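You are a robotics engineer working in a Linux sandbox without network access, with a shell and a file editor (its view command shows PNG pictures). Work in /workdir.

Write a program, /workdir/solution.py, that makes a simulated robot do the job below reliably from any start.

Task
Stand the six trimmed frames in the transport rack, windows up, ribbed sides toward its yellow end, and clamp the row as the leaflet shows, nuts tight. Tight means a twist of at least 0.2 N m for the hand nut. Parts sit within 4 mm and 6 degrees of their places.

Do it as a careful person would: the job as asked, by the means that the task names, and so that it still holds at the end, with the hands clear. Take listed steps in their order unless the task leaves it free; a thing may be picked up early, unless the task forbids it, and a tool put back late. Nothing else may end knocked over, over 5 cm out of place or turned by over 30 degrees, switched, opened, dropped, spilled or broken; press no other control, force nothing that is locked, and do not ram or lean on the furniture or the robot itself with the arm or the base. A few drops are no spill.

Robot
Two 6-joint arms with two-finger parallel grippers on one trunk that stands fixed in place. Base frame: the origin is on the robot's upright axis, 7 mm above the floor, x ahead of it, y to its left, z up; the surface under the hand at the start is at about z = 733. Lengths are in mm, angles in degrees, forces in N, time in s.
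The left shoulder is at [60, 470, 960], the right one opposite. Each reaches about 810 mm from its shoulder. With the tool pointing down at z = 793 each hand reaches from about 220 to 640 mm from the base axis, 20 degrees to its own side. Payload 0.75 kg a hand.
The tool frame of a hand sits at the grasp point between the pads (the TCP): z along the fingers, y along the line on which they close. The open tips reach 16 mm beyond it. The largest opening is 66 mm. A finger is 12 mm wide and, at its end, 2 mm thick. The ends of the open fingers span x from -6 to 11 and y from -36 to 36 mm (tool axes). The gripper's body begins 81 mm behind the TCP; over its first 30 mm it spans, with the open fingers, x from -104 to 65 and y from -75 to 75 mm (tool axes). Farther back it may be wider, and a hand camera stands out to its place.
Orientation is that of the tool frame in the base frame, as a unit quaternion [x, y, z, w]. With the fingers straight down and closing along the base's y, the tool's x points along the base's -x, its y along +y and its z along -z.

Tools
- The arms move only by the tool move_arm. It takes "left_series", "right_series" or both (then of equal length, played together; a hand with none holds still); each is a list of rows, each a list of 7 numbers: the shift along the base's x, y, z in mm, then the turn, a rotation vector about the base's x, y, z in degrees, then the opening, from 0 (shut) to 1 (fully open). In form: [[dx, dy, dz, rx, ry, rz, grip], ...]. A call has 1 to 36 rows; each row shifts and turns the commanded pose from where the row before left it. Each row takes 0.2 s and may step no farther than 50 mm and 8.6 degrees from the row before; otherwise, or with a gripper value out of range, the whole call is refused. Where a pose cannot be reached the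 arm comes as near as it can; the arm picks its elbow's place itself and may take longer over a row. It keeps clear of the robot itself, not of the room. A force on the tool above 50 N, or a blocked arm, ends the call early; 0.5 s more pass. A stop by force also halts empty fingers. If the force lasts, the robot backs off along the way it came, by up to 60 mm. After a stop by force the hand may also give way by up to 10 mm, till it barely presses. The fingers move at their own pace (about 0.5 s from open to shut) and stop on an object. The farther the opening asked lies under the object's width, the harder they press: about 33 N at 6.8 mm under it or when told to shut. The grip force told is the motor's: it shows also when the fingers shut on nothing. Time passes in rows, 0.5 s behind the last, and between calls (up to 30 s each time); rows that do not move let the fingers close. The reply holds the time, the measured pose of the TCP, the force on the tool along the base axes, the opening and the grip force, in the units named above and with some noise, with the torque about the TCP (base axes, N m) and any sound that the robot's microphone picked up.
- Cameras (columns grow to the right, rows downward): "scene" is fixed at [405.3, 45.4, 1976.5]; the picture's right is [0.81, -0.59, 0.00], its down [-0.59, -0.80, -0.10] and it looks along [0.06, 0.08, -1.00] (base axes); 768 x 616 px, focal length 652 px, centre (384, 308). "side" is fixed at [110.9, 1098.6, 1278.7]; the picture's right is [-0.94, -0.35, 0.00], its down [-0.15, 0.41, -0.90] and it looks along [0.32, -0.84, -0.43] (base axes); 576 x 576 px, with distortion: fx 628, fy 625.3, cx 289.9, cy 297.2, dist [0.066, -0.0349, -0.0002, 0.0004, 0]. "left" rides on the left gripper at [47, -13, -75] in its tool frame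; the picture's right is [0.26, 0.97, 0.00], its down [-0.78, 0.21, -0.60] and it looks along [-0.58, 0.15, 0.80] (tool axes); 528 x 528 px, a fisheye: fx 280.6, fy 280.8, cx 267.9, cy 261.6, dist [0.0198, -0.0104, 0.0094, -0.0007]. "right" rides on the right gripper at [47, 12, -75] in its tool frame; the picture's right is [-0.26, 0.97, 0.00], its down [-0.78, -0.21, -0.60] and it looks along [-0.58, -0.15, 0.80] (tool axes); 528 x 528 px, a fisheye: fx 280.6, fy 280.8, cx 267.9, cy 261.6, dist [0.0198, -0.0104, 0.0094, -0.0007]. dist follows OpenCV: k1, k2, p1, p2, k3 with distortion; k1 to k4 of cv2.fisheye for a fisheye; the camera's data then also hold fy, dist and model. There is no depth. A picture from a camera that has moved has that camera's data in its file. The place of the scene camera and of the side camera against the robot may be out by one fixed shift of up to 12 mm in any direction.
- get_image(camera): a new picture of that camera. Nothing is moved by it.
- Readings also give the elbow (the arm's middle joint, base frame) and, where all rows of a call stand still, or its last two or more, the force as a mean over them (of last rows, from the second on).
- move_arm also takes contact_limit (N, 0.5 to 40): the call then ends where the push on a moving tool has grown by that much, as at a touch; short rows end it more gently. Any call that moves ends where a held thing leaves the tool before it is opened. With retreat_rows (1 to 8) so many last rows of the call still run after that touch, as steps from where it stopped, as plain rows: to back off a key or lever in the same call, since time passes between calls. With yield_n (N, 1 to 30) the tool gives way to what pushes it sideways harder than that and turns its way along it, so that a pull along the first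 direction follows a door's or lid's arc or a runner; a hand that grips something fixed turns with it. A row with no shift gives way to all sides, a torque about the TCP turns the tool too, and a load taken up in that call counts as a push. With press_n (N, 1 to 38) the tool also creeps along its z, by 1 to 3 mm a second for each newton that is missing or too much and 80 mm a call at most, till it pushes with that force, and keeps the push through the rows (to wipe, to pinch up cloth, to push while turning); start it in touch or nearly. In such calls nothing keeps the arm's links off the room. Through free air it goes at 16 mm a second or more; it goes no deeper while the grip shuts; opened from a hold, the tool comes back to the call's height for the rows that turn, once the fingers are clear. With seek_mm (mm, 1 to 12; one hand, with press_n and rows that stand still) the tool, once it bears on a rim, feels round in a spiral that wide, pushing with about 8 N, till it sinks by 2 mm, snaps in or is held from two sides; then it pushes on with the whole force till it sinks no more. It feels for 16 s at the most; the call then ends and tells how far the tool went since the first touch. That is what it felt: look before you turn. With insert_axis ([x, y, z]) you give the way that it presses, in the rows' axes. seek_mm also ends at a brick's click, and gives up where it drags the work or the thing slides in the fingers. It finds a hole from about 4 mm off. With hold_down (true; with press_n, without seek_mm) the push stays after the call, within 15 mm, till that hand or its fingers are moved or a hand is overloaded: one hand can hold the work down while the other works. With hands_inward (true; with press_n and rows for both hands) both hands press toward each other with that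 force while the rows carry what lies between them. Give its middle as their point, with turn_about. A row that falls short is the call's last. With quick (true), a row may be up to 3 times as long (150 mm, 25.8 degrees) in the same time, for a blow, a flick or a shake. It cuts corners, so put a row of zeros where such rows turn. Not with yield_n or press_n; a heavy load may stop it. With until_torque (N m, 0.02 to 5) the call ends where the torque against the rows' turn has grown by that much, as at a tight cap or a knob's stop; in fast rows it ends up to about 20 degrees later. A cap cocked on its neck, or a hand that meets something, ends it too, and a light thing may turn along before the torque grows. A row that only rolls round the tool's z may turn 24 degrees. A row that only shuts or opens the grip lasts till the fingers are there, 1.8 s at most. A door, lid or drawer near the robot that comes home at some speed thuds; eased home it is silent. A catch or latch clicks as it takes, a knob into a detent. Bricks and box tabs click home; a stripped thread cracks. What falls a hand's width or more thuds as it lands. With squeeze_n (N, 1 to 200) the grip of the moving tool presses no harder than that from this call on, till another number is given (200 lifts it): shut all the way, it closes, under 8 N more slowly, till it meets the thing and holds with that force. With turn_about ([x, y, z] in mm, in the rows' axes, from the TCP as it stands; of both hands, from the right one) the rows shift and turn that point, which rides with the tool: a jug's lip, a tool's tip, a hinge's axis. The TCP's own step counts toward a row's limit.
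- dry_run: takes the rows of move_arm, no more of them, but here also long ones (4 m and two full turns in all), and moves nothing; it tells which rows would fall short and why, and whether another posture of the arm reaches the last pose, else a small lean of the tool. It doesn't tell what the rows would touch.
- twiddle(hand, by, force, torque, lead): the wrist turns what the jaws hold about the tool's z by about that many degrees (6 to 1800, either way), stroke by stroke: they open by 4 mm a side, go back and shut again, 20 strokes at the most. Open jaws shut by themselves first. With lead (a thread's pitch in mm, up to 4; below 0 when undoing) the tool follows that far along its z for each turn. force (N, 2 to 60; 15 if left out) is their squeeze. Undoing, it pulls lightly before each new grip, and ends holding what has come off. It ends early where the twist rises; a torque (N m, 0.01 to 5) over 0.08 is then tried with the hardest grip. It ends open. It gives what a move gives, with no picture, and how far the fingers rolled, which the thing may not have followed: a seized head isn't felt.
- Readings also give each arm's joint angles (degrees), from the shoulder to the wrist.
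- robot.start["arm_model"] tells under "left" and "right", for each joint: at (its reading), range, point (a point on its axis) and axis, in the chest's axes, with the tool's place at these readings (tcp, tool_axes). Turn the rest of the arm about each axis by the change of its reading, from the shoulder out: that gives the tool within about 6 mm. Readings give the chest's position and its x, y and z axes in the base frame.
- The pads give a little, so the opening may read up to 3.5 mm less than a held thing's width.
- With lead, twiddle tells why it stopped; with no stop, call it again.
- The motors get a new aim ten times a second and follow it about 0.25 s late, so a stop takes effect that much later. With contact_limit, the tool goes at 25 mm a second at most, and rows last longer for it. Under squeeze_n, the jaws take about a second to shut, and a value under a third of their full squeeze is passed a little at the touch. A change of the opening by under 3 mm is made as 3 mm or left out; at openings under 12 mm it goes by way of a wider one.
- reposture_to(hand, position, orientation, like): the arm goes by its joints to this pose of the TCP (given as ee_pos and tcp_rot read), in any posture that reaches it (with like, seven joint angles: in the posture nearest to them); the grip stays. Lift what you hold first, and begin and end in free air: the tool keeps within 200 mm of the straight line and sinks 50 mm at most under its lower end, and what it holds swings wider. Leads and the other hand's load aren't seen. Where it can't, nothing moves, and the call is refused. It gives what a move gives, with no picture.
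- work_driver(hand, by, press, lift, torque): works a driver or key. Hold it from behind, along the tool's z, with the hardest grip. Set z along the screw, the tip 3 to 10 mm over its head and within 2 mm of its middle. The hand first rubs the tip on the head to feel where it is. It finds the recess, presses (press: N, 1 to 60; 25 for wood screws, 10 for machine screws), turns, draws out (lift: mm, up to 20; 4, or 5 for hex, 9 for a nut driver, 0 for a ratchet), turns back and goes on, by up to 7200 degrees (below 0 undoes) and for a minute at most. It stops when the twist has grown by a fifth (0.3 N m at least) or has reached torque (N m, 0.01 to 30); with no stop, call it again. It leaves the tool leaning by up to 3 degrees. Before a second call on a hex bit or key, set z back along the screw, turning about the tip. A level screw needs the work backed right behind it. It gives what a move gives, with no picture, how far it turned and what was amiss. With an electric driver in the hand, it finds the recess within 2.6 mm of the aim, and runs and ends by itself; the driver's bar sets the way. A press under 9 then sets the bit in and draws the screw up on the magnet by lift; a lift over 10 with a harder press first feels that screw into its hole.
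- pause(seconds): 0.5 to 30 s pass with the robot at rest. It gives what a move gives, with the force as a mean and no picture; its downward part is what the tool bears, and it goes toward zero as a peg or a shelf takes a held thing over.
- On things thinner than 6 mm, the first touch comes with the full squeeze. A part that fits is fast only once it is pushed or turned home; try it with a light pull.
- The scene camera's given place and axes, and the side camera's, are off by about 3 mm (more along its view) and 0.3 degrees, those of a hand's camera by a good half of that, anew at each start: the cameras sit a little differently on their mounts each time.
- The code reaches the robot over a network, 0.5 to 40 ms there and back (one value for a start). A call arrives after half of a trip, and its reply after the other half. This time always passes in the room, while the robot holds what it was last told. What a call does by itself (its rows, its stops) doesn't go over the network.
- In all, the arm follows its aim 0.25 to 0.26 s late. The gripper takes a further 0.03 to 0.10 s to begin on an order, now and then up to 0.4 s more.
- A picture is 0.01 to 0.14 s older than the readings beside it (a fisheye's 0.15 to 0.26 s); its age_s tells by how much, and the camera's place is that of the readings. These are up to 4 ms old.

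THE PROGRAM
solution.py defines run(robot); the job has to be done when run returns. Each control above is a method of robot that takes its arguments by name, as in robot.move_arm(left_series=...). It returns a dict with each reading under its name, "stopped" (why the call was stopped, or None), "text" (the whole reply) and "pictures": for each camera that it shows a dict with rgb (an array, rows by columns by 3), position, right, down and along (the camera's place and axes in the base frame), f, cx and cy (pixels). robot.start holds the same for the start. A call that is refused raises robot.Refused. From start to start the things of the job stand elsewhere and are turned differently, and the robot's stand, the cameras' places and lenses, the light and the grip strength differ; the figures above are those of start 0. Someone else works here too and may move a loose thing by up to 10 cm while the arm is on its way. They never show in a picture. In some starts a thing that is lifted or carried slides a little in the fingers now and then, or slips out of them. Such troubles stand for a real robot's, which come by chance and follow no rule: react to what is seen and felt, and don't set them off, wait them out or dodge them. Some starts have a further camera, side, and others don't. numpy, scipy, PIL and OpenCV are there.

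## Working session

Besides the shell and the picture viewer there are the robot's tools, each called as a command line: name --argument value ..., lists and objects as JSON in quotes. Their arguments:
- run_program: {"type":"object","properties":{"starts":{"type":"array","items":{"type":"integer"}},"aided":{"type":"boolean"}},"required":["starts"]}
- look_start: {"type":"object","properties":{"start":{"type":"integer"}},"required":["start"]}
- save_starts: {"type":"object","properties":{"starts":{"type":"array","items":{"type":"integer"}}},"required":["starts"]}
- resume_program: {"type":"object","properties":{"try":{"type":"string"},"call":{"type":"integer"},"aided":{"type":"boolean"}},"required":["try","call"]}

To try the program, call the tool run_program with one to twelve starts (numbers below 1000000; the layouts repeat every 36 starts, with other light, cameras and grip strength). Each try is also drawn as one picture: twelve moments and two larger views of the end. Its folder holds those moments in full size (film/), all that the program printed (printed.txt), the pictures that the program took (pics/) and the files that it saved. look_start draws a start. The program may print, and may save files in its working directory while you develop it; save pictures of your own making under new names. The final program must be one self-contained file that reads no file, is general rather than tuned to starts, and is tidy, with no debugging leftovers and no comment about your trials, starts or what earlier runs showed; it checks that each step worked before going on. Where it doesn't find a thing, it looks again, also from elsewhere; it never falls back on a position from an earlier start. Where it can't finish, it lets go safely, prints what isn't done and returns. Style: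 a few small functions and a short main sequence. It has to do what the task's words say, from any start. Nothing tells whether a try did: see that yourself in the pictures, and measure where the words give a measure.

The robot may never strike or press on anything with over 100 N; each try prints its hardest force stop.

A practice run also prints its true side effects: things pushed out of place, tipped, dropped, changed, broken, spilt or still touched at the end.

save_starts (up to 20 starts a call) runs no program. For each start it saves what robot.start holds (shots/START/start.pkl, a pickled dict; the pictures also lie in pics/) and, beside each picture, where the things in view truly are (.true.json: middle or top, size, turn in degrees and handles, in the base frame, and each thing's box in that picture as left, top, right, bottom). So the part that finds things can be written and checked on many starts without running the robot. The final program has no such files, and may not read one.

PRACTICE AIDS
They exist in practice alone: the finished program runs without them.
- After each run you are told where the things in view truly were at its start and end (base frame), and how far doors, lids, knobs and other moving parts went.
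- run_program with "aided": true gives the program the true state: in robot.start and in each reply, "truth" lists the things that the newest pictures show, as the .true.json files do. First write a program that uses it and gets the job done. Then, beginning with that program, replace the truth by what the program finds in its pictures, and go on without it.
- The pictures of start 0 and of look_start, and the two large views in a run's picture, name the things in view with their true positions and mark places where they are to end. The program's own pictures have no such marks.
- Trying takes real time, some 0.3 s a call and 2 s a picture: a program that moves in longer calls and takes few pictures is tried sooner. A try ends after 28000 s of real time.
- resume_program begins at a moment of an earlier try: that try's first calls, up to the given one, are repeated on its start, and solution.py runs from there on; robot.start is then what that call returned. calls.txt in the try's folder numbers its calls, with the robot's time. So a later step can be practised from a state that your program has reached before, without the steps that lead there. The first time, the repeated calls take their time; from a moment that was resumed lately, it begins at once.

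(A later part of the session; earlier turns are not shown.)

View /tmp/m.png

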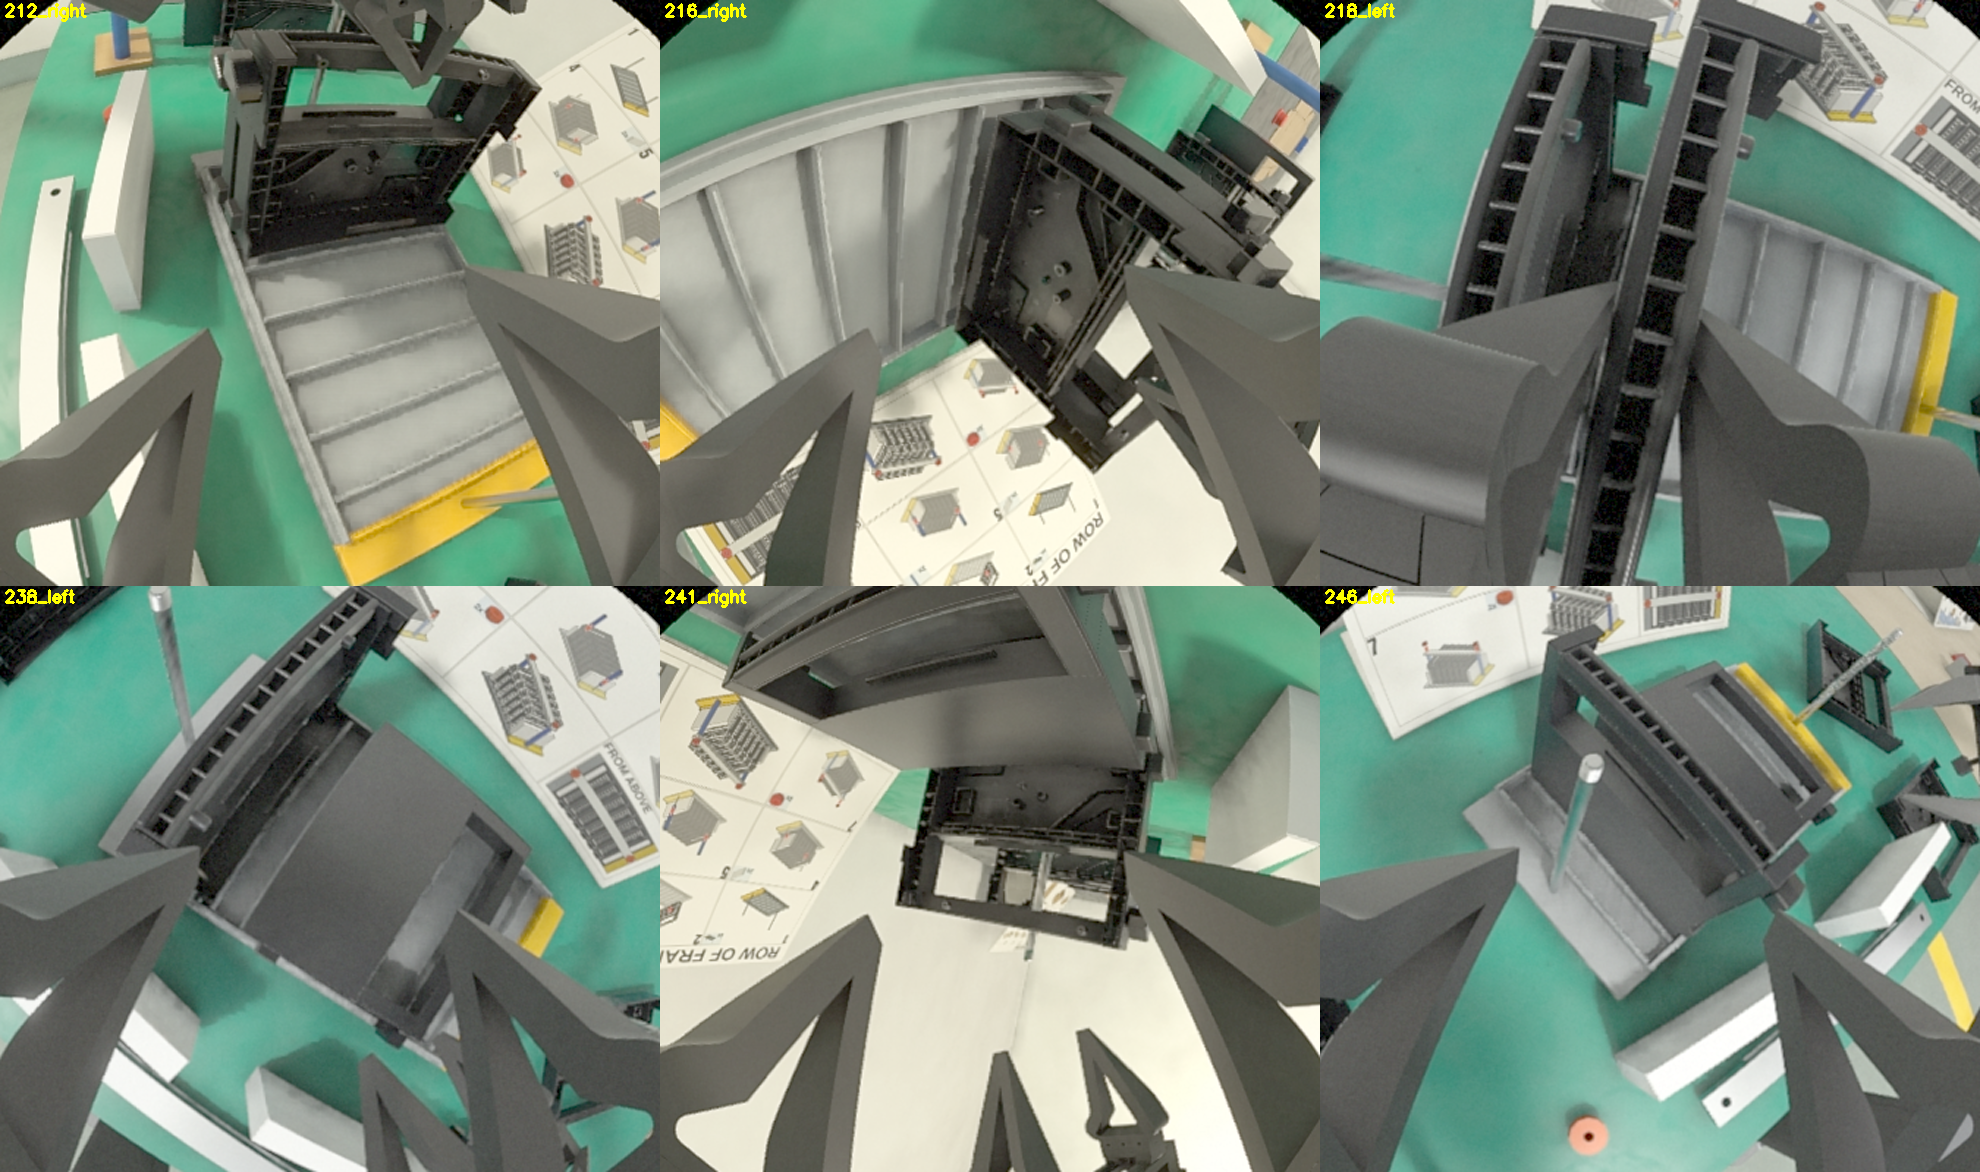

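```bash
cd /workdir && ls && wc -l src/*.py && cat mk.sh && ls -d */ && ls tries 2>/dev/null | tail -20
```

```text
bak
dev
mk.sh
pics
runs
shots
solution.py
src
start0
   71 src/1_geo.py
  126 src/2_shapes.py
  205 src/3_arm.py
  310 src/4_vision.py
  207 src/5_find.py
  168 src/6_paths.py
  163 src/7_grasps.py
  440 src/8_skills.py
   77 src/9_main.py
   40 src/exp.py
    8 src/exp2.py
   77 src/exp3.py
   16 src/exp4.py
   15 src/exp5.py
    2 src/exp6.py
   76 src/hook.py
 2001 total
#!/bin/bash
cd /workdir/src; cat [1-9]_*.py "$@" > ../solution.py; python3 -m py_compile ../solution.py; rm -rf ../__pycache__
bak/
dev/
pics/
runs/
shots/
src/
start0/
```

```bash
cd /workdir && cat src/8_skills.py
```

```text
# ---------------------------------------------------------------- taking and putting

IN_HAND, IN_RACK = [1, 1, 1, 1.5, 2.5, 1.5], [1, 1, 1, .5, .5, .5]


def go(arm, tool):
    if not arm.other.held:
        travel(arm.other, AWAY)
    travel(arm, arm.ik(tool))


def open_around(arm, thing, tool):
    """Open so that the fingers have most room there, on their inner and their outer sides."""
    space = Space(arm, thing)
    arm.grip(arm.width + max(range(SPARE, 21, 2), key=lambda spare: min(
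        spare / 2, 1 + space.distances(apply(tool, np.vstack(fingers(arm.width + spare))) + 8 * Z).min())))


def let_go(arm, M, carrier, sigma):
    """Open and back off. The ribs of a standing frame may catch on a finger; a short dip frees them."""
    thing, arm.held, tool = arm.held, None, arm.tool
    thing.put(M, carrier, sigma)
    if thing.kind == "frame" and M[2, 1] > .9 and carrier is not arm.other:
        arm.grip(arm.width + SPARE)
        depth = next((d for d in (8, 6) if Space(arm, thing).clearance(arm.ik(raised(tool, -d))) > -2), 4)
        glide(arm, raised(tool, -depth))
        glide(arm, tool)
    open_around(arm, thing, tool)
    glide(arm, tool @ BACK_OFF)
    arm.learn()


def approach(thing, hold):
    open_around(hold.arm, thing, thing.pose @ hold.grasp)
    go(hold.arm, thing.pose @ hold.grasp @ BACK_OFF)
    return glance(hold.arm, thing)


def seize(thing, hold):
    arm, arm.width = hold.arm, hold.width
    if not approach(thing, hold):
        confirm(thing)
        approach(thing, hold)
    settle(arm, thing.pose @ hold.grasp @ pose(-30 * Z), 1.5)
    settle(arm, thing.pose @ hold.grasp, 1.2)
    arm.grip(0)
    if not arm.gripping:
        raise Trouble(f"the fingers missed a {thing.kind}")
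    arm.held = thing


def take(thing, hold):
    """Grip a thing and lift it, or take it over from the other hand."""
    arm = hold.arm
    seize(thing, hold)
    if arm.other.held:
        let_go(arm.other, thing.pose, arm, IN_HAND)
    else:
        thing.put(thing.pose, arm, IN_HAND)
        glide(arm, raised(arm.tool, 45), 8)
        arm.learn()
    check_load(arm)


def expect_fallen(arm):
    """Expect a thing that has left the fingers on whatever lies beneath."""
    thing, space = arm.held, Space(arm)
    falling = raised(thing.pose, -np.arange(0, 900, 3)[:, None])
    M = next((M for M in falling if space.distances(apply(M, thing.shape.points)).min() < 0), thing.pose)
    thing.put(M, arm.world, leeway(M))


def hold_of(arm):
    return Hold(0, arm, arm.grasp, arm.width, slack=3)


def lowest_points(arm, M):
    """The corners that the held thing stands on at M, in the tool's frame."""
    corners = arm.held.shape.corners
    return apply(inv(arm.grasp), corners[np.argsort(apply(M, corners)[:, 2])[:4]])


def is_near(thing, M):
    return norm(apply(thing.pose - M, thing.shape.corners), axis=1).max() < 14


def carry(arm, M):
    """Bring the held thing to a pose, making up for how it shifts in the fingers; returns whether it got there."""
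    for _ in range(3):
        if Space(arm, other=AWAY).admits(arm.ik(M @ arm.grasp)):
            go(arm, M @ arm.grasp)
            check_load(arm)
            if is_near(arm.held, M):
                return True
    return False


def set_down(arm, M):
    """Put the held thing on the table at M; returns whether the arm could bring it there."""
    local = inv(arm.world.table) @ M
    if not carry(arm, raised(M, 30)):
        return False
    M = arm.world.table @ local
    if not settle(arm, raised(M, 7) @ arm.grasp, 1.5, lowest_points(arm, M)):
        glide(arm, raised(M, 30) @ arm.grasp)
        return False
    glide(arm, raised(M, -3) @ arm.grasp, 4)
    let_go(arm, M, arm.world, 1.5 * ON_TABLE)
    return True


def put_aside(arm):
    swaps = exchanges(arm.held, [hold_of(arm)], any_holds(arm.held), ways=[False])
    if not swaps or not set_down(arm, swaps[0].pose):
        raise Trouble(f"there is no place to put a {arm.held.kind} down")


def takes_of(thing):
    """The holds to pick a thing up in; after setbacks also tight ones, if there are no others."""
    poses, crowding = (thing.pose, raised(thing.pose, 45)), min(4 * thing.world.setbacks, 10)
    return holds_at(thing, *poses) or holds_at(thing, *poses, crowding=crowding)


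def examine(thing):
    """Take a close look at a loose thing."""
    world, shots = thing.world, pictures_of(thing)
    world.things.remove(thing)
    *_, M = max((try_out(shots, thing.kind, M) for M in lookalikes(thing)), key=first)
    world.things.append(thing)
    thing.put(M, world, leeway(M))
    if spot(shots, thing, DOUBTS) < .5:
        confirm(thing)


def rake(frame):
    """Draw a frame that lies out of reach nearer, with the shut fingertips in its window."""
    arm = min(frame.world.arms, key=lambda arm: norm(arm.shoulder - place_of(frame.pose)))
    tips = apply(frame.pose, RNG.uniform((-60, 20, 0), (60, 50, 0), (8000, 3))) - 3 * Z
    hands = pose(spin=RNG.normal(size=tips.shape) * (40, 40, 0)) @ turn(Z, RNG.uniform(0, 360, len(tips)))
    hands, way = hands @ pose(16 * Z, 180 * Y), unit((arm.shoulder - tips) * (1, 1, 0))
    pulls = np.stack([pose(tips) @ hands, pose(tips + 100 * way, 20 * np.cross(way, Z)) @ hands], 1)
    arm.grip(0)
    pulls, space = pulls[in_reach(arm.ik(pulls)).all(1)][:200], Space(arm)
    for start, end in sorted(pulls, key=lambda pull: -space.clearance(arm.ik(pull[0])))[:1]:
        go(arm, raised(start, 40))
        for tool in raised(start, -8), raised(end, -8), raised(end, 40):
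            glide(arm, tool, 8)


def clear_behind_rack(world):
    """Fetch small parts from behind the rack before the frames bar the way to them."""
    for thing in world.all("nut"):
        if not thing.seat and in_shadow(world, thing.pose, 90) and takes_of(thing):
            examine(thing)
            for hold in sorted(takes_of(thing).values(), key=first)[:1]:
                take(thing, hold)
                put_aside(hold.arm)


# ---------------------------------------------------------------- filling the rack

Seat = collections.namedtuple("Seat", "kind local depth play slants", defaults=[pose()[None]])
UPRIGHT, BAR_Z, PITCH, FIRST_TURN, TIGHT = turn(Z, 90) @ turn(X, 90), 171, 1.25, 45, .3
SEATS = [*[Seat("frame", pose((x, 0, 88)) @ UPRIGHT, 12, 2.2) for x in range(-105, 106, 42)],
         *[Seat("pad", pose((s * 138.3, 0, 58)), 10, 1.5, pose(-42 * Z, s * np.outer([8, 5], Y)) @ pose(44 * Z))
           for s in (-1, 1)],
         *[Seat("tube", pose((x, 0, 91)), 177, .8) for x in (-STUD_X, STUD_X)],
         Seat("bar", pose(BAR_Z * Z), 21, 1, turn(X, sorted(range(-21, 22, 3), key=abs))),
         *[Seat("nut", pose((x, 0, STUD_TOP + 5)), 3, .8) for x in (-STUD_X, STUD_X)]]
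RING = turn(Z, [0, 180, 60, 240, 120, 300])[:, :3, 0]
NUDGES = np.vstack([0 * RING[:2], RING, 0 * RING[:2], 2 * RING])


def leaves_of(thing, seat, only=None):
    """The holds in which the thing can go into its seat; it goes in at more of a slant only if the arms need that."""
    leaves = {}
    for slant, penalty in zip(seat.slants, gap(seat.slants[0], seat.slants)[1] / 3):
        if all(hold.cost > penalty + 2 for hold in leaves.values()):
            M = thing.world.rack.pose @ seat.local @ slant
            last = M @ turn(Z, -FIRST_TURN * (seat.kind == "nut"))
            for key, hold in holds_at(thing, M, raised(M, seat.depth + 10), last, only=only).items():
                hold = hold._replace(cost=hold.cost + penalty, slant=slant)
                leaves[key] = min(leaves.get(key, hold), hold, key=first)
    return leaves


def choose(world, seat):
    """A loose thing for the seat, the hold to pick it up in, and the holds in which it can go in."""
    rack = world.rack.pose
    loose = [thing for thing in world.all(seat.kind) if not thing.seat]
    loose.sort(key=lambda thing: ((inv(rack) @ thing.pose)[0, 3] > 0, gap(thing.pose, rack @ seat.local)[0]))
    for thing in loose:
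        examine(thing)
        takes, leaves = takes_of(thing), leaves_of(thing, seat)
        if takes and leaves:
            easiest = min(takes.values(), key=first)
            plans = [(hold.cost + leaves[key].cost, hold) for key, hold in takes.items() if key in leaves]
            plans.append((99, easiest))
            if min(plans, key=first)[0] > easiest.cost + min(leaves.values(), key=first).cost + 3:
                plans += exchanges(thing, takes.values(), leaves.values())
            return thing, min(plans, key=first)[1], leaves.values()
        if leaves and thing.kind == "frame" and abs(thing.pose[2, 2]) > .9:
            rake(thing)
            break
    raise Trouble(f"no {seat.kind} can be taken to its place as it lies")


def fetch(world, seat):
    """Get a thing into a hand that can seat it; returns the hold in which it goes in."""
    thing, hold, leaves = choose(world, seat)
    take(thing, hold)
    for attempt in range(6):
        hold = hold_of(thing.carrier)
        plans = list(leaves_of(thing, seat, only=hold).values())
        if not plans or plans[0].cost > min(leaves, key=first).cost + 3 + 2 * attempt:
            plans += next_exchanges(thing, hold, leaves)
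        if not plans:
            break
        plan = min(plans, key=first)
        if isinstance(plan, Hold):
            return plan
        if (carry if plan.in_air else set_down)(hold.arm, plan.pose):
            take(thing, plan.new)
    raise Trouble(f"no hand gets a hold that lets a {seat.kind} go in")


def lower(arm, M, goal):
    """Bring the held thing down to this height over M, if it follows; returns its height."""
    glide(arm, raised(M, goal) @ arm.grasp, 4)
    return (arm.held.pose - M)[2, 3]


def rub(arm, M):
    """Work the held thing to and fro across M."""
    ways = np.array([X, -X, 0 * X, Y, -Y, 0 * X]) @ arm.world.rack.pose[:3, :3].T
    size = 2.2 + norm(lowest_points(arm, M).mean(0)) / 35
    follow({arm: arm.ik(pose(size * ways) @ M @ arm.grasp)}, 7)


def poke(arm, M, depth):
    """Feel the held thing down onto M; returns how far above M it stays."""
    if not settle(arm, raised(M, depth + 4) @ arm.grasp, .5, lowest_points(arm, M)):
        return depth + 4
    for goal in [goal for goal in (depth - 8, depth - 16, *range(depth - 24, 0, -25)) if goal > 0] + [-5]:
        if goal < depth - 30:
            travel(arm.other, AWAY)
        height = lower(arm, M, goal)
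        if height > max(goal + 4.5, .5 if arm.held.kind == "nut" else 3):
            rub(arm, raised(M, height - 2.5))
            height = lower(arm, M, goal)
        if height > goal + 4.5:
            break
    return height


def thread_takes(arm):
    """Give the nut a first turn and a light pull: on its thread it holds the hand down or the rack comes along."""
    world = arm.world
    glide(arm, raised(arm.held.pose, -5) @ pose(spin=-FIRST_TURN * arm.held.pose[2, :3]) @ arm.grasp, 30)
    glance(arm.other, world.rack)
    M, at_rest = arm.held.pose, fitting_edges([world.last_shot[arm.other]], world.all("bar")).sum()
    rises = any(lower(arm, M, height) > 5 for height in (4, 10))
    if rises and fitting_edges([Shot(world, arm.other)], world.all("bar")).sum() >= .7 * at_rest:
        return False
    lower(arm, M, 0)
    return True


def hover(arm, local):
    """Hold the thing in this pose over the rack, and take a close look at both."""
    thing, rack = arm.held, arm.world.rack
    for attempt in range(4):
        if not is_near(thing, rack.pose @ local):
            go(arm, rack.pose @ local @ arm.grasp)
        elif attempt:
            return
        confirm(rack, thing, point=apply(arm.tool, lowest_points(arm, rack.pose @ local)).mean(0))


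def insert(arm, seat, local):
    """Feel the held thing into this pose in the rack."""
    thing, rack = arm.held, arm.world.rack
    for nudge in pose(seat.play * NUDGES):
        hover(arm, raised(local, seat.depth + 10))
        if poke(arm, rack.pose @ nudge @ local, seat.depth) < 4 and (thing.kind != "nut" or thread_takes(arm)):
            return
        glide(arm, raised(rack.pose @ nudge @ local, seat.depth + 10) @ arm.grasp, 8)
    raise Trouble(f"a {thing.kind} does not go in")


def is_in(thing, seat, above=4, lean=5):
    """Whether the thing is believed to be in the seat, or at most so far above it and leaning."""
    local = inv(thing.world.rack.pose) @ thing.pose @ SYMMETRIES[thing.kind]
    M = local[gap(local, seat.local)[1].argmin()]
    (x, y, z), spin = place_of(M - seat.local), spin_of(M @ inv(seat.local))
    return np.hypot(x, y) < (10 if thing.kind == "tube" else 4) and z < above and norm(spin * (1, 1, .3)) < lean


def sits(thing, seat):
    confirm(thing.world.rack, thing)
    return is_in(thing, seat)


def put_in(world, seat):
    """A pad goes in leaning, to keep the hand off the frames; the fingertips stand it up as they leave."""
    _, arm, grasp, *_, slant = fetch(world, seat)
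    thing, rack, way_round = arm.held, world.rack, grasp @ inv(arm.grasp)
    insert(arm, seat, seat.local @ slant @ way_round)
    if seat.kind == "pad":
        arm.grip(arm.width + SPARE)
        glide(arm, pose(-rack.pose[:3, :3] @ place_of(slant)) @ arm.tool @ pose(-9 * Z))
    let_go(arm, rack.pose @ seat.local @ way_round, rack, IN_RACK)
    return thing


def fill(world, seat):
    thing = next((thing for thing in world.all(seat.kind) if is_in(thing, seat)), None) or put_in(world, seat)
    thing.put(thing.pose, world.rack, IN_RACK)
    if not any(sits(thing, seat) for _ in range(3)):
        raise Trouble(f"a {seat.kind} does not sit in its place")
    thing.seat, world.setbacks = seat, 0


def rides_high(frame):
    with contextlib.suppress(Trouble):
        confirm(frame.world.rack, frame)
    return (frame.pose - frame.world.rack.pose @ frame.seat.local)[2, 3] > 4


def inspect_row(world):
    """Look whether a later step has lifted a frame onto the walls of its slot."""
    for frame in world.all("frame"):
        if all(rides_high(frame) for _ in range(3)):
            frame.seat = None
            raise Trouble("a frame has come out of its place")


# ---------------------------------------------------------------- clamping

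def slide_rack(world, way):
    """Slide the rack over the table with a hand on each tube."""
    rack, tubes = world.rack, sorted(world.all("tube"), key=lambda tube: -tube.pose[1, 3])
    choices = [[hold for hold in holds_at(tube, tube.pose, pose(way) @ tube.pose).values() if hold.arm is arm]
               for arm, tube in zip(world.arms, tubes)]
    if all(choices):
        for tube, holds in zip(tubes, choices):
            seize(tube, min(holds, key=lambda hold: hold.cost + (tube.pose @ hold.grasp)[2, 3] / 80))
        follow({arm: arm.ik(line(arm.tool, pose(way) @ arm.tool, 8)) for arm in world.arms}, 6)
        rack.local = pose(way) @ rack.local
        for arm in world.arms:
            let_go(arm, arm.held.pose, rack, IN_RACK)
        rack.doubt(5, 1.5)
        confirm(rack)


def draw_rack_near(world, seat, tilt):
    """Pull the rack in until a hand so tilted is over the seat with a bent elbow, as far as loose things leave room."""
    tools = raised(world.rack.pose @ seat.local, 30) @ SYMMETRIES[seat.kind] @ turn(Y, 180 - tilt) @ pose(-9 * Z)
    loose, pull = [thing for thing in world.things[1:] if not thing.seat], 0
    while max(arm.ik(pose(-pull * X) @ tools)[:, 2].max() for arm in world.arms) < 46:
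        points = apply(pose(-(pull + 5) * X) @ world.rack.pose, world.rack.shape.points)
        if pull > 100 or min(thing.shape.distance(apply(inv(thing.pose), points)).min() for thing in loose) < 20:
            break
        pull += 5
    if pull > 10:
        slide_rack(world, -pull * X)


def return_rack(world):
    """Push the rack back toward where it stood, as far as the hands reach."""
    for short in (8, 16, 24):
        way = (world.rack_home - place_of(world.rack.pose)) * (1, 1, 0)
        if norm(way) > 35:
            slide_rack(world, way - short * unit(way))


def longest_stroke(arm, nut):
    """Tool poses, around the nut's middle and 8 degrees apart, of the longest clockwise turn that the arm can make."""
    space, best = Space(arm, nut, AWAY), []
    top = place_of(nut.world.rack.pose @ nut.seat.local)
    for grasp in GRASPS["nut"][0]:
        ring, stroke = pose(2 * Z) @ turn(Z, -np.arange(0, 720, 8)) @ grasp, []
        low, high = (arm.ik(pose(top + height * Z) @ ring) for height in (-9, 16))
        usable = in_reach(low) & in_reach(high) & (abs(low - np.roll(low, 1, 0)).max(1) < 25) & (low[:, 2] > 40)
        for tool, q, fine in zip(ring, low, usable) if usable.sum() > 2 * len(best) else ():
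            stroke = stroke + [tool] if fine and space.clearance(q, 46) > 1 else []
            best = max(best, stroke, key=len)
    return np.array(best)


def come_to_nut(arm, nut, tool):
    arm.width = 30
    arm.grip(46)
    go(arm, pose(place_of(nut.pose) + 16 * Z) @ tool)


def turn_nut(arm, nut, stroke, home, opening, friction):
    """One stroke in short steps, which keeps the rack from wandering and ends where the nut is tight.
    Returns the twists, less the arm's friction."""
    nut.world.rack.doubt(1.5, .5)
    if not glance(arm, nut):
        glide(arm, raised(arm.tool, 20))
        confirm(nut.world.rack, nut)
        come_to_nut(arm, nut, stroke[0])
    centre, twists = place_of(nut.pose) + 10 * Z * bool(opening), []
    sinking = np.outer(np.arange(len(stroke)), Z) * PITCH / 45
    homeward = np.linspace(0, np.clip(home - centre, -8, 8) * (.5, .5, 0), len(stroke))
    path = arm.ik(pose(centre + homeward - sinking) @ stroke)
    settle(arm, pose(centre) @ stroke[0], 1.2)
    arm.grip(opening)
    for *step, idle in zip(path[1::2], path[2::2], friction):
        if opening or arm.gripping and sum(twists[-2:]) < 2 * TIGHT:
            with contextlib.suppress(Trouble):
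                follow({arm: step}, 40)
            twists.append(arm.torque[2] - idle)
            nut.local = pose(-sinking[2] * (arm.gripping and twists[-1] < TIGHT)) @ nut.local
    arm.grip(46)
    follow({arm: arm.ik(pose(centre + homeward[2 * len(twists)] + 6 * Z) @ stroke[:2 * len(twists) + 1:3][::-1])}, 100)
    arm.learn()
    return twists


def tighten(nut):
    """Turn a nut down until a fresh stroke meets its twist at once; an idle stroke tells the arm's friction."""
    rack = nut.world.rack
    stroke, arm = max(((longest_stroke(arm, nut), arm) for arm in nut.world.arms), key=lambda way: len(way[0]))
    if len(stroke) < 7:
        raise Trouble("no hand can turn a nut")
    nut.put(rack.pose @ pose((nut.seat.local[0, 3], 0, (inv(rack.pose) @ nut.pose)[2, 3])), rack, [.1, .1, 1, 0, 0, 0])
    come_to_nut(arm, nut, stroke[0])
    home = place_of(nut.pose)
    friction = turn_nut(arm, nut, stroke, home, 46, np.zeros(len(stroke)))
    for _ in range(200 // len(friction) + 3):
        twists = turn_nut(arm, nut, stroke, home, 0, friction)
        if len(twists) <= 4 and sum(twists[-2:]) >= 2 * TIGHT and (inv(rack.pose) @ nut.pose)[2, 3] < BAR_Z + 18.5:
            glide(arm, raised(arm.tool, 20))
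            return
    raise Trouble("a nut does not come tight")
```

```bash
cd /workdir && cat src/9_main.py src/exp5.py src/hook.py src/exp3.py
```

```text
# ---------------------------------------------------------------- the job

def look_around(world):
    shots = survey(world)
    if any(thing.seat for thing in world.things):
        spot(nearest(shots, world.rack.pose)[:3], world.rack, [(2, 1), (10, 4), (30, 10), (60, 20)])
    else:
        get_bearings(world, shots)
    refit(world, shots)
    find_things(world, shots, STOCK, empty_seats(world)[:1])
    refit(world, shots)
    for kind, (count, _) in STOCK.items():
        if len(world.all(kind)) < count:
            raise Trouble(f"a {kind} is not to be seen")


def unload(arm):
    """Put down what the hand still holds, unless it is well into a seat."""
    thing = arm.held
    if thing and not thing.seat and arm.gripping:
        spot(pictures_of(thing), thing, DOUBTS)
        if not any(is_in(thing, seat, max(4, seat.depth - 5)) for seat in SEATS if seat.kind == thing.kind):
            glide(arm, raised(arm.tool, 15 * (Space(arm).clearance(arm.q) < 5)))
            put_aside(arm)


def withdraw(arm):
    """Empty the hand and fold the arm away."""
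    for _ in range(3):
        with contextlib.suppress(Trouble):
            unload(arm)
    with contextlib.suppress(Trouble):
        if arm.held and not arm.held.seat:
            expect_fallen(arm)
        arm.held = None
        arm.grip(max(arm.jaws, arm.width + SPARE))
        if Space(arm).clearance(arm.q) < 10:
            glide(arm, arm.tool @ BACK_OFF)
    with contextlib.suppress(Trouble):
        travel(arm, AWAY)


def empty_seats(world):
    return [seat for seat in SEATS if all(thing.seat is not seat for thing in world.things)]


def assemble(world):
    for seat in empty_seats(world):
        if seat.kind == "frame":
            clear_behind_rack(world)
        if seat.kind == "bar":
            inspect_row(world)
        if seat.kind in ("bar", "nut"):
            draw_rack_near(world, seat, 45 if seat.kind == "bar" else 35)
        fill(world, seat)
    for nut in (world.all("nut") * 2)[:3]:
        tighten(nut)
    return_rack(world)


def run(robot):
    world = World(robot)
    for arm in world.arms:
        arm.resync()
    for _ in range(10):
        try:
            look_around(world)
            assemble(world)
            print("The row is clamped.")
            return
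        except (Trouble, robot.Refused) as trouble:
            print("Trouble:", trouble)
            world.setbacks += 1
        finally:
            for arm in sorted(world.arms, key=lambda arm: bool(arm.held)):
                withdraw(arm)
    print("Not done:", *[f"a {seat.kind} is not in place," for seat in empty_seats(world)], "the nuts are not tight.")
def run(robot):
    w=World(robot); a=w.arms[0]; a.jaws=0; R=pose((540,69,738))@turn(Z,-65); np.set_printoptions(suppress=True,precision=1)
    def st(tag):
        T=robot.get_image(camera='left')['truth']; robot.get_image(camera='right')
        print(tag,place_of(inv(R)@a.tool),a.opening,[(t['name'][:4],apply(inv(R),np.array([t['centre']]))[0].round().tolist(),t['yaw'],t.get('tilt',0)) for t in T if t['centre'][1]>140 and ('pad' in t['name'] or 'frame' in t['name'])])
    st('start'); a.resync(); st('sync'); print((inv(R)@a.tool)[:3,:3].T.round(2).tolist())
    a.grip(24); st('open')
    V=open('/workdir/dev/a.txt').read().strip(); s=SEATS[6]
    if V=='0':
        glide(a,R@s.local@pose(100*Z,1.4*spin_of(s.slants[0]))@pose(-100*Z)@inv(R@s.local)@a.tool,20); st('right')
    if V=='1':
        glide(a,pose(-R[:3,:3]@place_of(s.slants[0]))@a.tool@pose(-9*Z)); st('right')
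    T=a.tool
    for d in (9,18,27,45):
        glide(a,T@pose(-d*Z)); st('back')
import zlib, pickle, time, os, traceback
np.set_printoptions(suppress=True,precision=2,linewidth=200)
NAMES={'transport rack':('rack',(0,0,-95)),'trimmed frame':('frame',(7,0,0)),'foam pad':('pad',(0,0,0)),'spacer tube':('tube',(0,0,0)),'hold-down bar':('bar',(0,0,0)),'hand nut':('nut',(0,0,0)),'peg board':('board',(0,0,-20)),'leaflet':('leaflet',(0,-23.7,0.7))}
class Dev: n=0; calls=0; truth=[]; all={}; t0=time.time(); time=0; rt=0; reply=None; f=None; save=True; tries=0; files={}
def log(*a):
    if Dev.f is None: Dev.f=open('log.txt','w')
    print('[%d %.0fs %.0f/%.0f]'%(Dev.calls,Dev.time,Dev.rt,time.time()-Dev.t0),*a,file=Dev.f,flush=True)
def true_pose(t):
    k,o=NAMES[t['name']]; M=pose(t['centre'])@turn(Z,t.get('yaw',0))@turn(X,t.get('tilt',0))@pose(o)
    return k,(M@turn(X,60) if k=='leaflet' else M)
class Proxy:
    def __init__(s,r): s.r=r; s.start=r.start; s.Refused=r.Refused; s.see(r.start)
    def see(s,r):
        if r.get('truth') and r.get('pictures'):
            Dev.truth=[t for t in r['truth'] if t['name'] in NAMES and abs(t['centre'][1])<750]
            for t in Dev.truth: Dev.all[t['name'],tuple(t['centre'])]=t
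    def __getattr__(s,n):
        f=getattr(s.r,n)
        def g(**k):
            t=time.time(); r=f(**k); Dev.rt+=time.time()-t; Dev.calls+=1; Dev.time=r.get('time',Dev.time); s.see(r)
            if n!='get_image': Dev.reply=r
            extra={k:v for k,v in r.items() if not k.startswith(('left','right','chest')) and k not in('time','text','pictures','truth') and v}
            if set(extra)-{'stops so far'}: log('REPLY',{k:v for k,v in extra.items() if not k.startswith('stopped in')})
            return r
        return g
def rack_truth():
    R=[t for t in Dev.truth if 'rack' in t['name']]
    if R: Dev.rack=R[-1]
    return getattr(Dev,'rack',None)
def terr(thing):
    if not rack_truth(): return None
    R=true_pose(Dev.rack)[1]; D=R@inv(thing.world.rack.pose) if thing.kind!='rack' else pose(); E=D@thing.pose
    c=[(norm(place_of(M-E)),i,M,t) for i,t in enumerate(Dev.truth) for k,M in [true_pose(t)] if k==thing.kind]
    if not c or min(c)[0]>60: return None
    _,_,M,t=min(c); M=min(M@SYMMETRIES.get(thing.kind,pose()[None]),key=lambda M:gap(M,E)[1]); s=spin_of(E@inv(M))
    if thing.kind in('tube','nut'): s=s-M[:3,2]*(s@M[:3,2])
    return np.r_[(place_of(E@inv(pose(NAMES[t['name']][1])))-t['centre'])@R[:3,:3],s@R[:3,:3]].round(1)
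def picture(shot):
    im=cv2.resize((255*(shot.rgb[:,:,::-1]/255)**.7).astype(np.uint8),None,fx=2,fy=2,interpolation=cv2.INTER_CUBIC)
    for o in outlines_of([shot],shot.world.things):
        for p,ok in zip(o.pixels(shot.world.state),o.fitting()):
            x,y=np.round((p+.5)*2-1).astype(int); im[y-1:y+2,x-1:x+2]=(0,255,255) if ok else (255,0,255) if o.thing.kind=='nut' else (0,0,255)
    m=cv2.resize(shot.clear,None,fx=2,fy=2); im[cv2.morphologyEx(m,cv2.MORPH_GRADIENT,np.ones((2,2)))>0]=(255,128,0)
    return im[:1056,:1056] if shot.arm else cv2.resize(im,(1316,1056))
def draw(shots,name): cv2.imwrite(name+'.jpg',np.hstack([picture(s) for s in shots]),[1,88])
_absorb=absorb; _spot=spot
def absorb(shots,focus=()):
    _absorb(shots,focus); Dev.tries+=1
def spot(shots,thing,doubts,*least):
    Dev.n+=1; name='v%04d_%d'%(Dev.calls,Dev.n%10); w=thing.world; b=thing.pose; Dev.tries=0; rack_truth()
    who=[f.name for f in traceback.extract_stack()[:-1] if f.name in('examine','approach','take','insert','sits','carry','turn_nut','withdraw','look_around')][-1:]
    if Dev.save and Dev.truth:
        r=w.robot; w.robot=None; pickle.dump(dump((w,shots,thing,doubts,Dev.truth,Dev.rack,who)),open(name+'.rec','wb')); w.robot=r
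    fit=_spot(shots,thing,doubts,*least)
    if Dev.save and fit<.6 and not Dev.truth: draw(shots,name)
    log('  ',name,*who,''.join(s.arm.name[0] if s.arm else 's' for s in shots),thing.kind,'%.2f'%fit+'+'*(Dev.tries-1),'moved %.1f %.1f'%gap(b,thing.pose),'err',terr(thing))
    return fit
def checkpoint(world,tag=''):
    r=world.robot; world.robot=None; pickle.dump(dump(world),open('ck%d.pkl'%Dev.calls,'wb')); world.robot=r; log('CHECKPOINT',tag)
import io
class Pk(pickle.Pickler):
    def persistent_id(s,o):
        if isinstance(o,Shape): return 'SHAPES[%r]'%[k for k,v in SHAPES.items() if v is o][0]
        if isinstance(o,np.ndarray) and o.size>200000:
            f=os.path.abspath('im%08x.png'%zlib.crc32(o))
            if not os.path.exists(f): cv2.imwrite(f,np.uint8(o.round()))
            return 'cv2.imread(%r,-1).astype(%r)'%(f,str(o.dtype))
        if isinstance(o,Seat): return 'SEATS[%d]'%[k for k,v in enumerate(SEATS) if v is o][0]
        return o.__name__ if isinstance(o,type) and globals().get(o.__name__) is o and o.__module__==__name__ else None
class Un(pickle.Unpickler):
    def persistent_load(s,n): return eval(n)
def dump(o): b=io.BytesIO(); Pk(b).dump(o); return b.getvalue()
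def undump(f):
    o=Un(io.BytesIO(pickle.load(open(f,'rb')))).load()
    if getattr(o,'things',()): o.__dict__.setdefault('rack_home',getattr(o.rack,'found_at',o.rack.pivot))
    return o
import resource
def hd(h,M=None):
    T=h.grasp if M is None else M@h.grasp
    return '%s at%s z%s y%s c%.1f'%(h.arm.name,place_of(h.grasp@pose(9*Z)).round(),T[:3,2].round(1),T[:3,1].round(1),h.cost)
def wrap(name,before=None,after=None):
    f=globals()[name]
    def g(*a,**k):
        if before: before(*a,**k)
        r=f(*a,**k)
        if after: after(r,*a,**k)
        return r
    globals()[name]=g
def rel(thing):
    R=[t for t in Dev.all.values() if 'rack' in t['name']]
    c=[(norm(place_of(M-thing.pose)),i,M,t) for i,t in enumerate(Dev.truth) for k,M in [true_pose(t)] if k==thing.kind]
    R=[t for t in Dev.truth if 'rack' in t['name']] or R
    if R and c: return place_of(inv(true_pose(R[-1])[1])@min(c)[2]).round(1),min(c)[3].get('tilt',0),round(min(c)[3].get('yaw',0)-R[-1]['yaw'],1)
wrap('fill',lambda w,s:checkpoint(w,(s.kind,s.local[0,3].item())),lambda r,w,s:log('FILLED',s.kind,'cpu %d'%time.process_time(),'mem',resource.getrusage(0).ru_maxrss//1000))
wrap('tighten',lambda n:checkpoint(n.world,'tighten'),lambda r,n:log('TIGHT'))
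wrap('take',lambda t,h:log('TAKE',t.kind,place_of(t.pose).round(),hd(h,t.pose),h.arm.ik(t.pose@h.grasp).round()),lambda r,t,h:log('  taken open',h.arm.opening,'off',place_of(inv(h.grasp)@h.arm.grasp).round(1),spin_of(inv(h.grasp)@h.arm.grasp).round(1)))
wrap('next_exchanges',None,lambda rs,*a,**k:log('EXCHANGE',*[('air' if r.in_air else 'table',round(float(r.cost),1),place_of(r.pose).round().tolist(),hd(r.old,r.pose),hd(r.new,r.pose)) for r in rs[:1]]))
wrap('insert',lambda a,d,l:log('INSERT',a.name,a.ik(a.world.rack.pose@l@a.grasp).round()))
wrap('poke',None,lambda r,a,M,d:log('  poke %.1f'%r,(place_of(a.held.pose-M)@a.world.rack.pose[:3,:3])[:2].round(1)))
wrap('sits',None,lambda r,t,s,*a:log('  sits',r,place_of(inv(t.world.rack.pose)@t.pose).round(1),'true',*(rel(t) or ())))
wrap('rides_high',None,lambda r,t:log('  high',r,place_of(inv(t.world.rack.pose)@t.pose).round(1),'true',*(rel(t) or ())))
wrap('turn_nut',None,lambda r,a,n,s,*k:log('  stroke',len(s),len(r)<(len(s)-1)//2,'z %.1f'%(inv(n.world.rack.pose)@n.pose)[2,3],*(rel(n) or ()),'T',*['%d'%(100*x) for x in r]))
wrap('withdraw',lambda a:log('WITHDRAW',a.name,a.held and a.held.kind))
def found(r,w):
    Dev.truth=list(Dev.all.values()); log('FOUND',*['%s%s'%(t.kind[:2],'?' if terr(t) is None else '%d/%d'%(norm(terr(t)[:3]),norm(terr(t)[3:])*(t.kind in('frame','rack')))) for t in w.things])
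wrap('look_around',None,found)
wrap('survey',lambda w:(Dev.all.clear(),checkpoint(w,'survey')))
wrap('thread_takes',None,lambda r,a:log('  thread',r,'rise %.1f'%(a.tool-Dev.before)[2,3]))
wrap('glide',lambda a,*k:setattr(Dev,'before',a.tool))
wrap('rub',lambda a,M:log('  rub'))
wrap('try_out',None,lambda r,s,k,M:len(s)<4 and k=='frame' and log('   try %.0f %.2f'%r[:2]))
wrap('slide_rack',lambda w,y:log('SLIDE',y,rack_truth() and Dev.rack['centre']),lambda r,w,y:log('SLID',rack_truth() and (Dev.rack['centre'],Dev.rack['yaw'])))
wrap('rake',lambda t:log('RAKE'))
def late(*a,**k):
    if Dev.time>4800: raise RuntimeError('late')
wrap('play',late)
def limit(w):
    Dev.looks=getattr(Dev,'looks',0)+1
    if Dev.looks>int(open('/workdir/dev/looks.txt').read()): raise RuntimeError('too many troubles')
wrap('look_around',limit)
def _ti(s,*a): Exception.__init__(s,*a); log('TROUBLE',*a,'@',*[f.name for f in traceback.extract_stack()[:-1] if f.name in globals() and f.name!='run'][-5:])
Trouble.__init__=_ti
def bearings_true(w,shots):
    w.colours[TABLE]=table_colour(shots[0]); th=sorted([true_pose(t) for t in Dev.all.values()],key=lambda p:p[0]!='rack'); R=th[0][1]
    w.state[w.height]=R[2,3]-740; w.rack_home=place_of(R)
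    for k,M in th:
        if any(t.kind==k and gap(t.pose,M)[0]<10 for t in w.things): continue
        t=Thing(w,k,M,ON_TABLE)
        for s in SEATS:
            if s.kind==k and is_in(t,s): t.put(M,w.rack,IN_RACK); t.seat=s
            elif s.kind==k=='frame' and gap(M,R@s.local)[0]<20 and os.path.exists('/workdir/dev/fool'): t.put(R@s.local,w.rack,IN_RACK); t.seat=s
    spot(shots[:1],w.rack,[(1,1)])
    for arm in w.arms:
        own=[s for s in nearest(shots,R) if s.arm is arm]; hunt(own,w.things)
        for s in own: absorb([s])
_run=run; _World=World
def run(robot):
  global look_around
  try:
    cv2.setNumThreads(1); robot=Proxy(robot)
    if robot.start['time']>0 and open('/workdir/dev/resume.txt').read().strip()=='truth': globals()['get_bearings']=bearings_true
    elif robot.start['time']>0:
        f=open('/workdir/dev/resume.txt').read().strip(); w=undump(f); w.robot=robot; Dev.calls=int(f.split('ck')[-1][:-4])
        _World.__new__=staticmethod(lambda c,*a:w if a else object.__new__(c)); _World.__init__=lambda s,r:None
        for a in w.arms: a.note(robot.start)
        if w.things and not os.path.exists('/workdir/dev/resume_look'):
            la=look_around
            def look_around(w): globals()['look_around']=la
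    _run(robot)
  except RuntimeError: pass
  except Exception: log(traceback.format_exc()); print(traceback.format_exc()[-500:])
  log('END cpu %d'%time.process_time())
```

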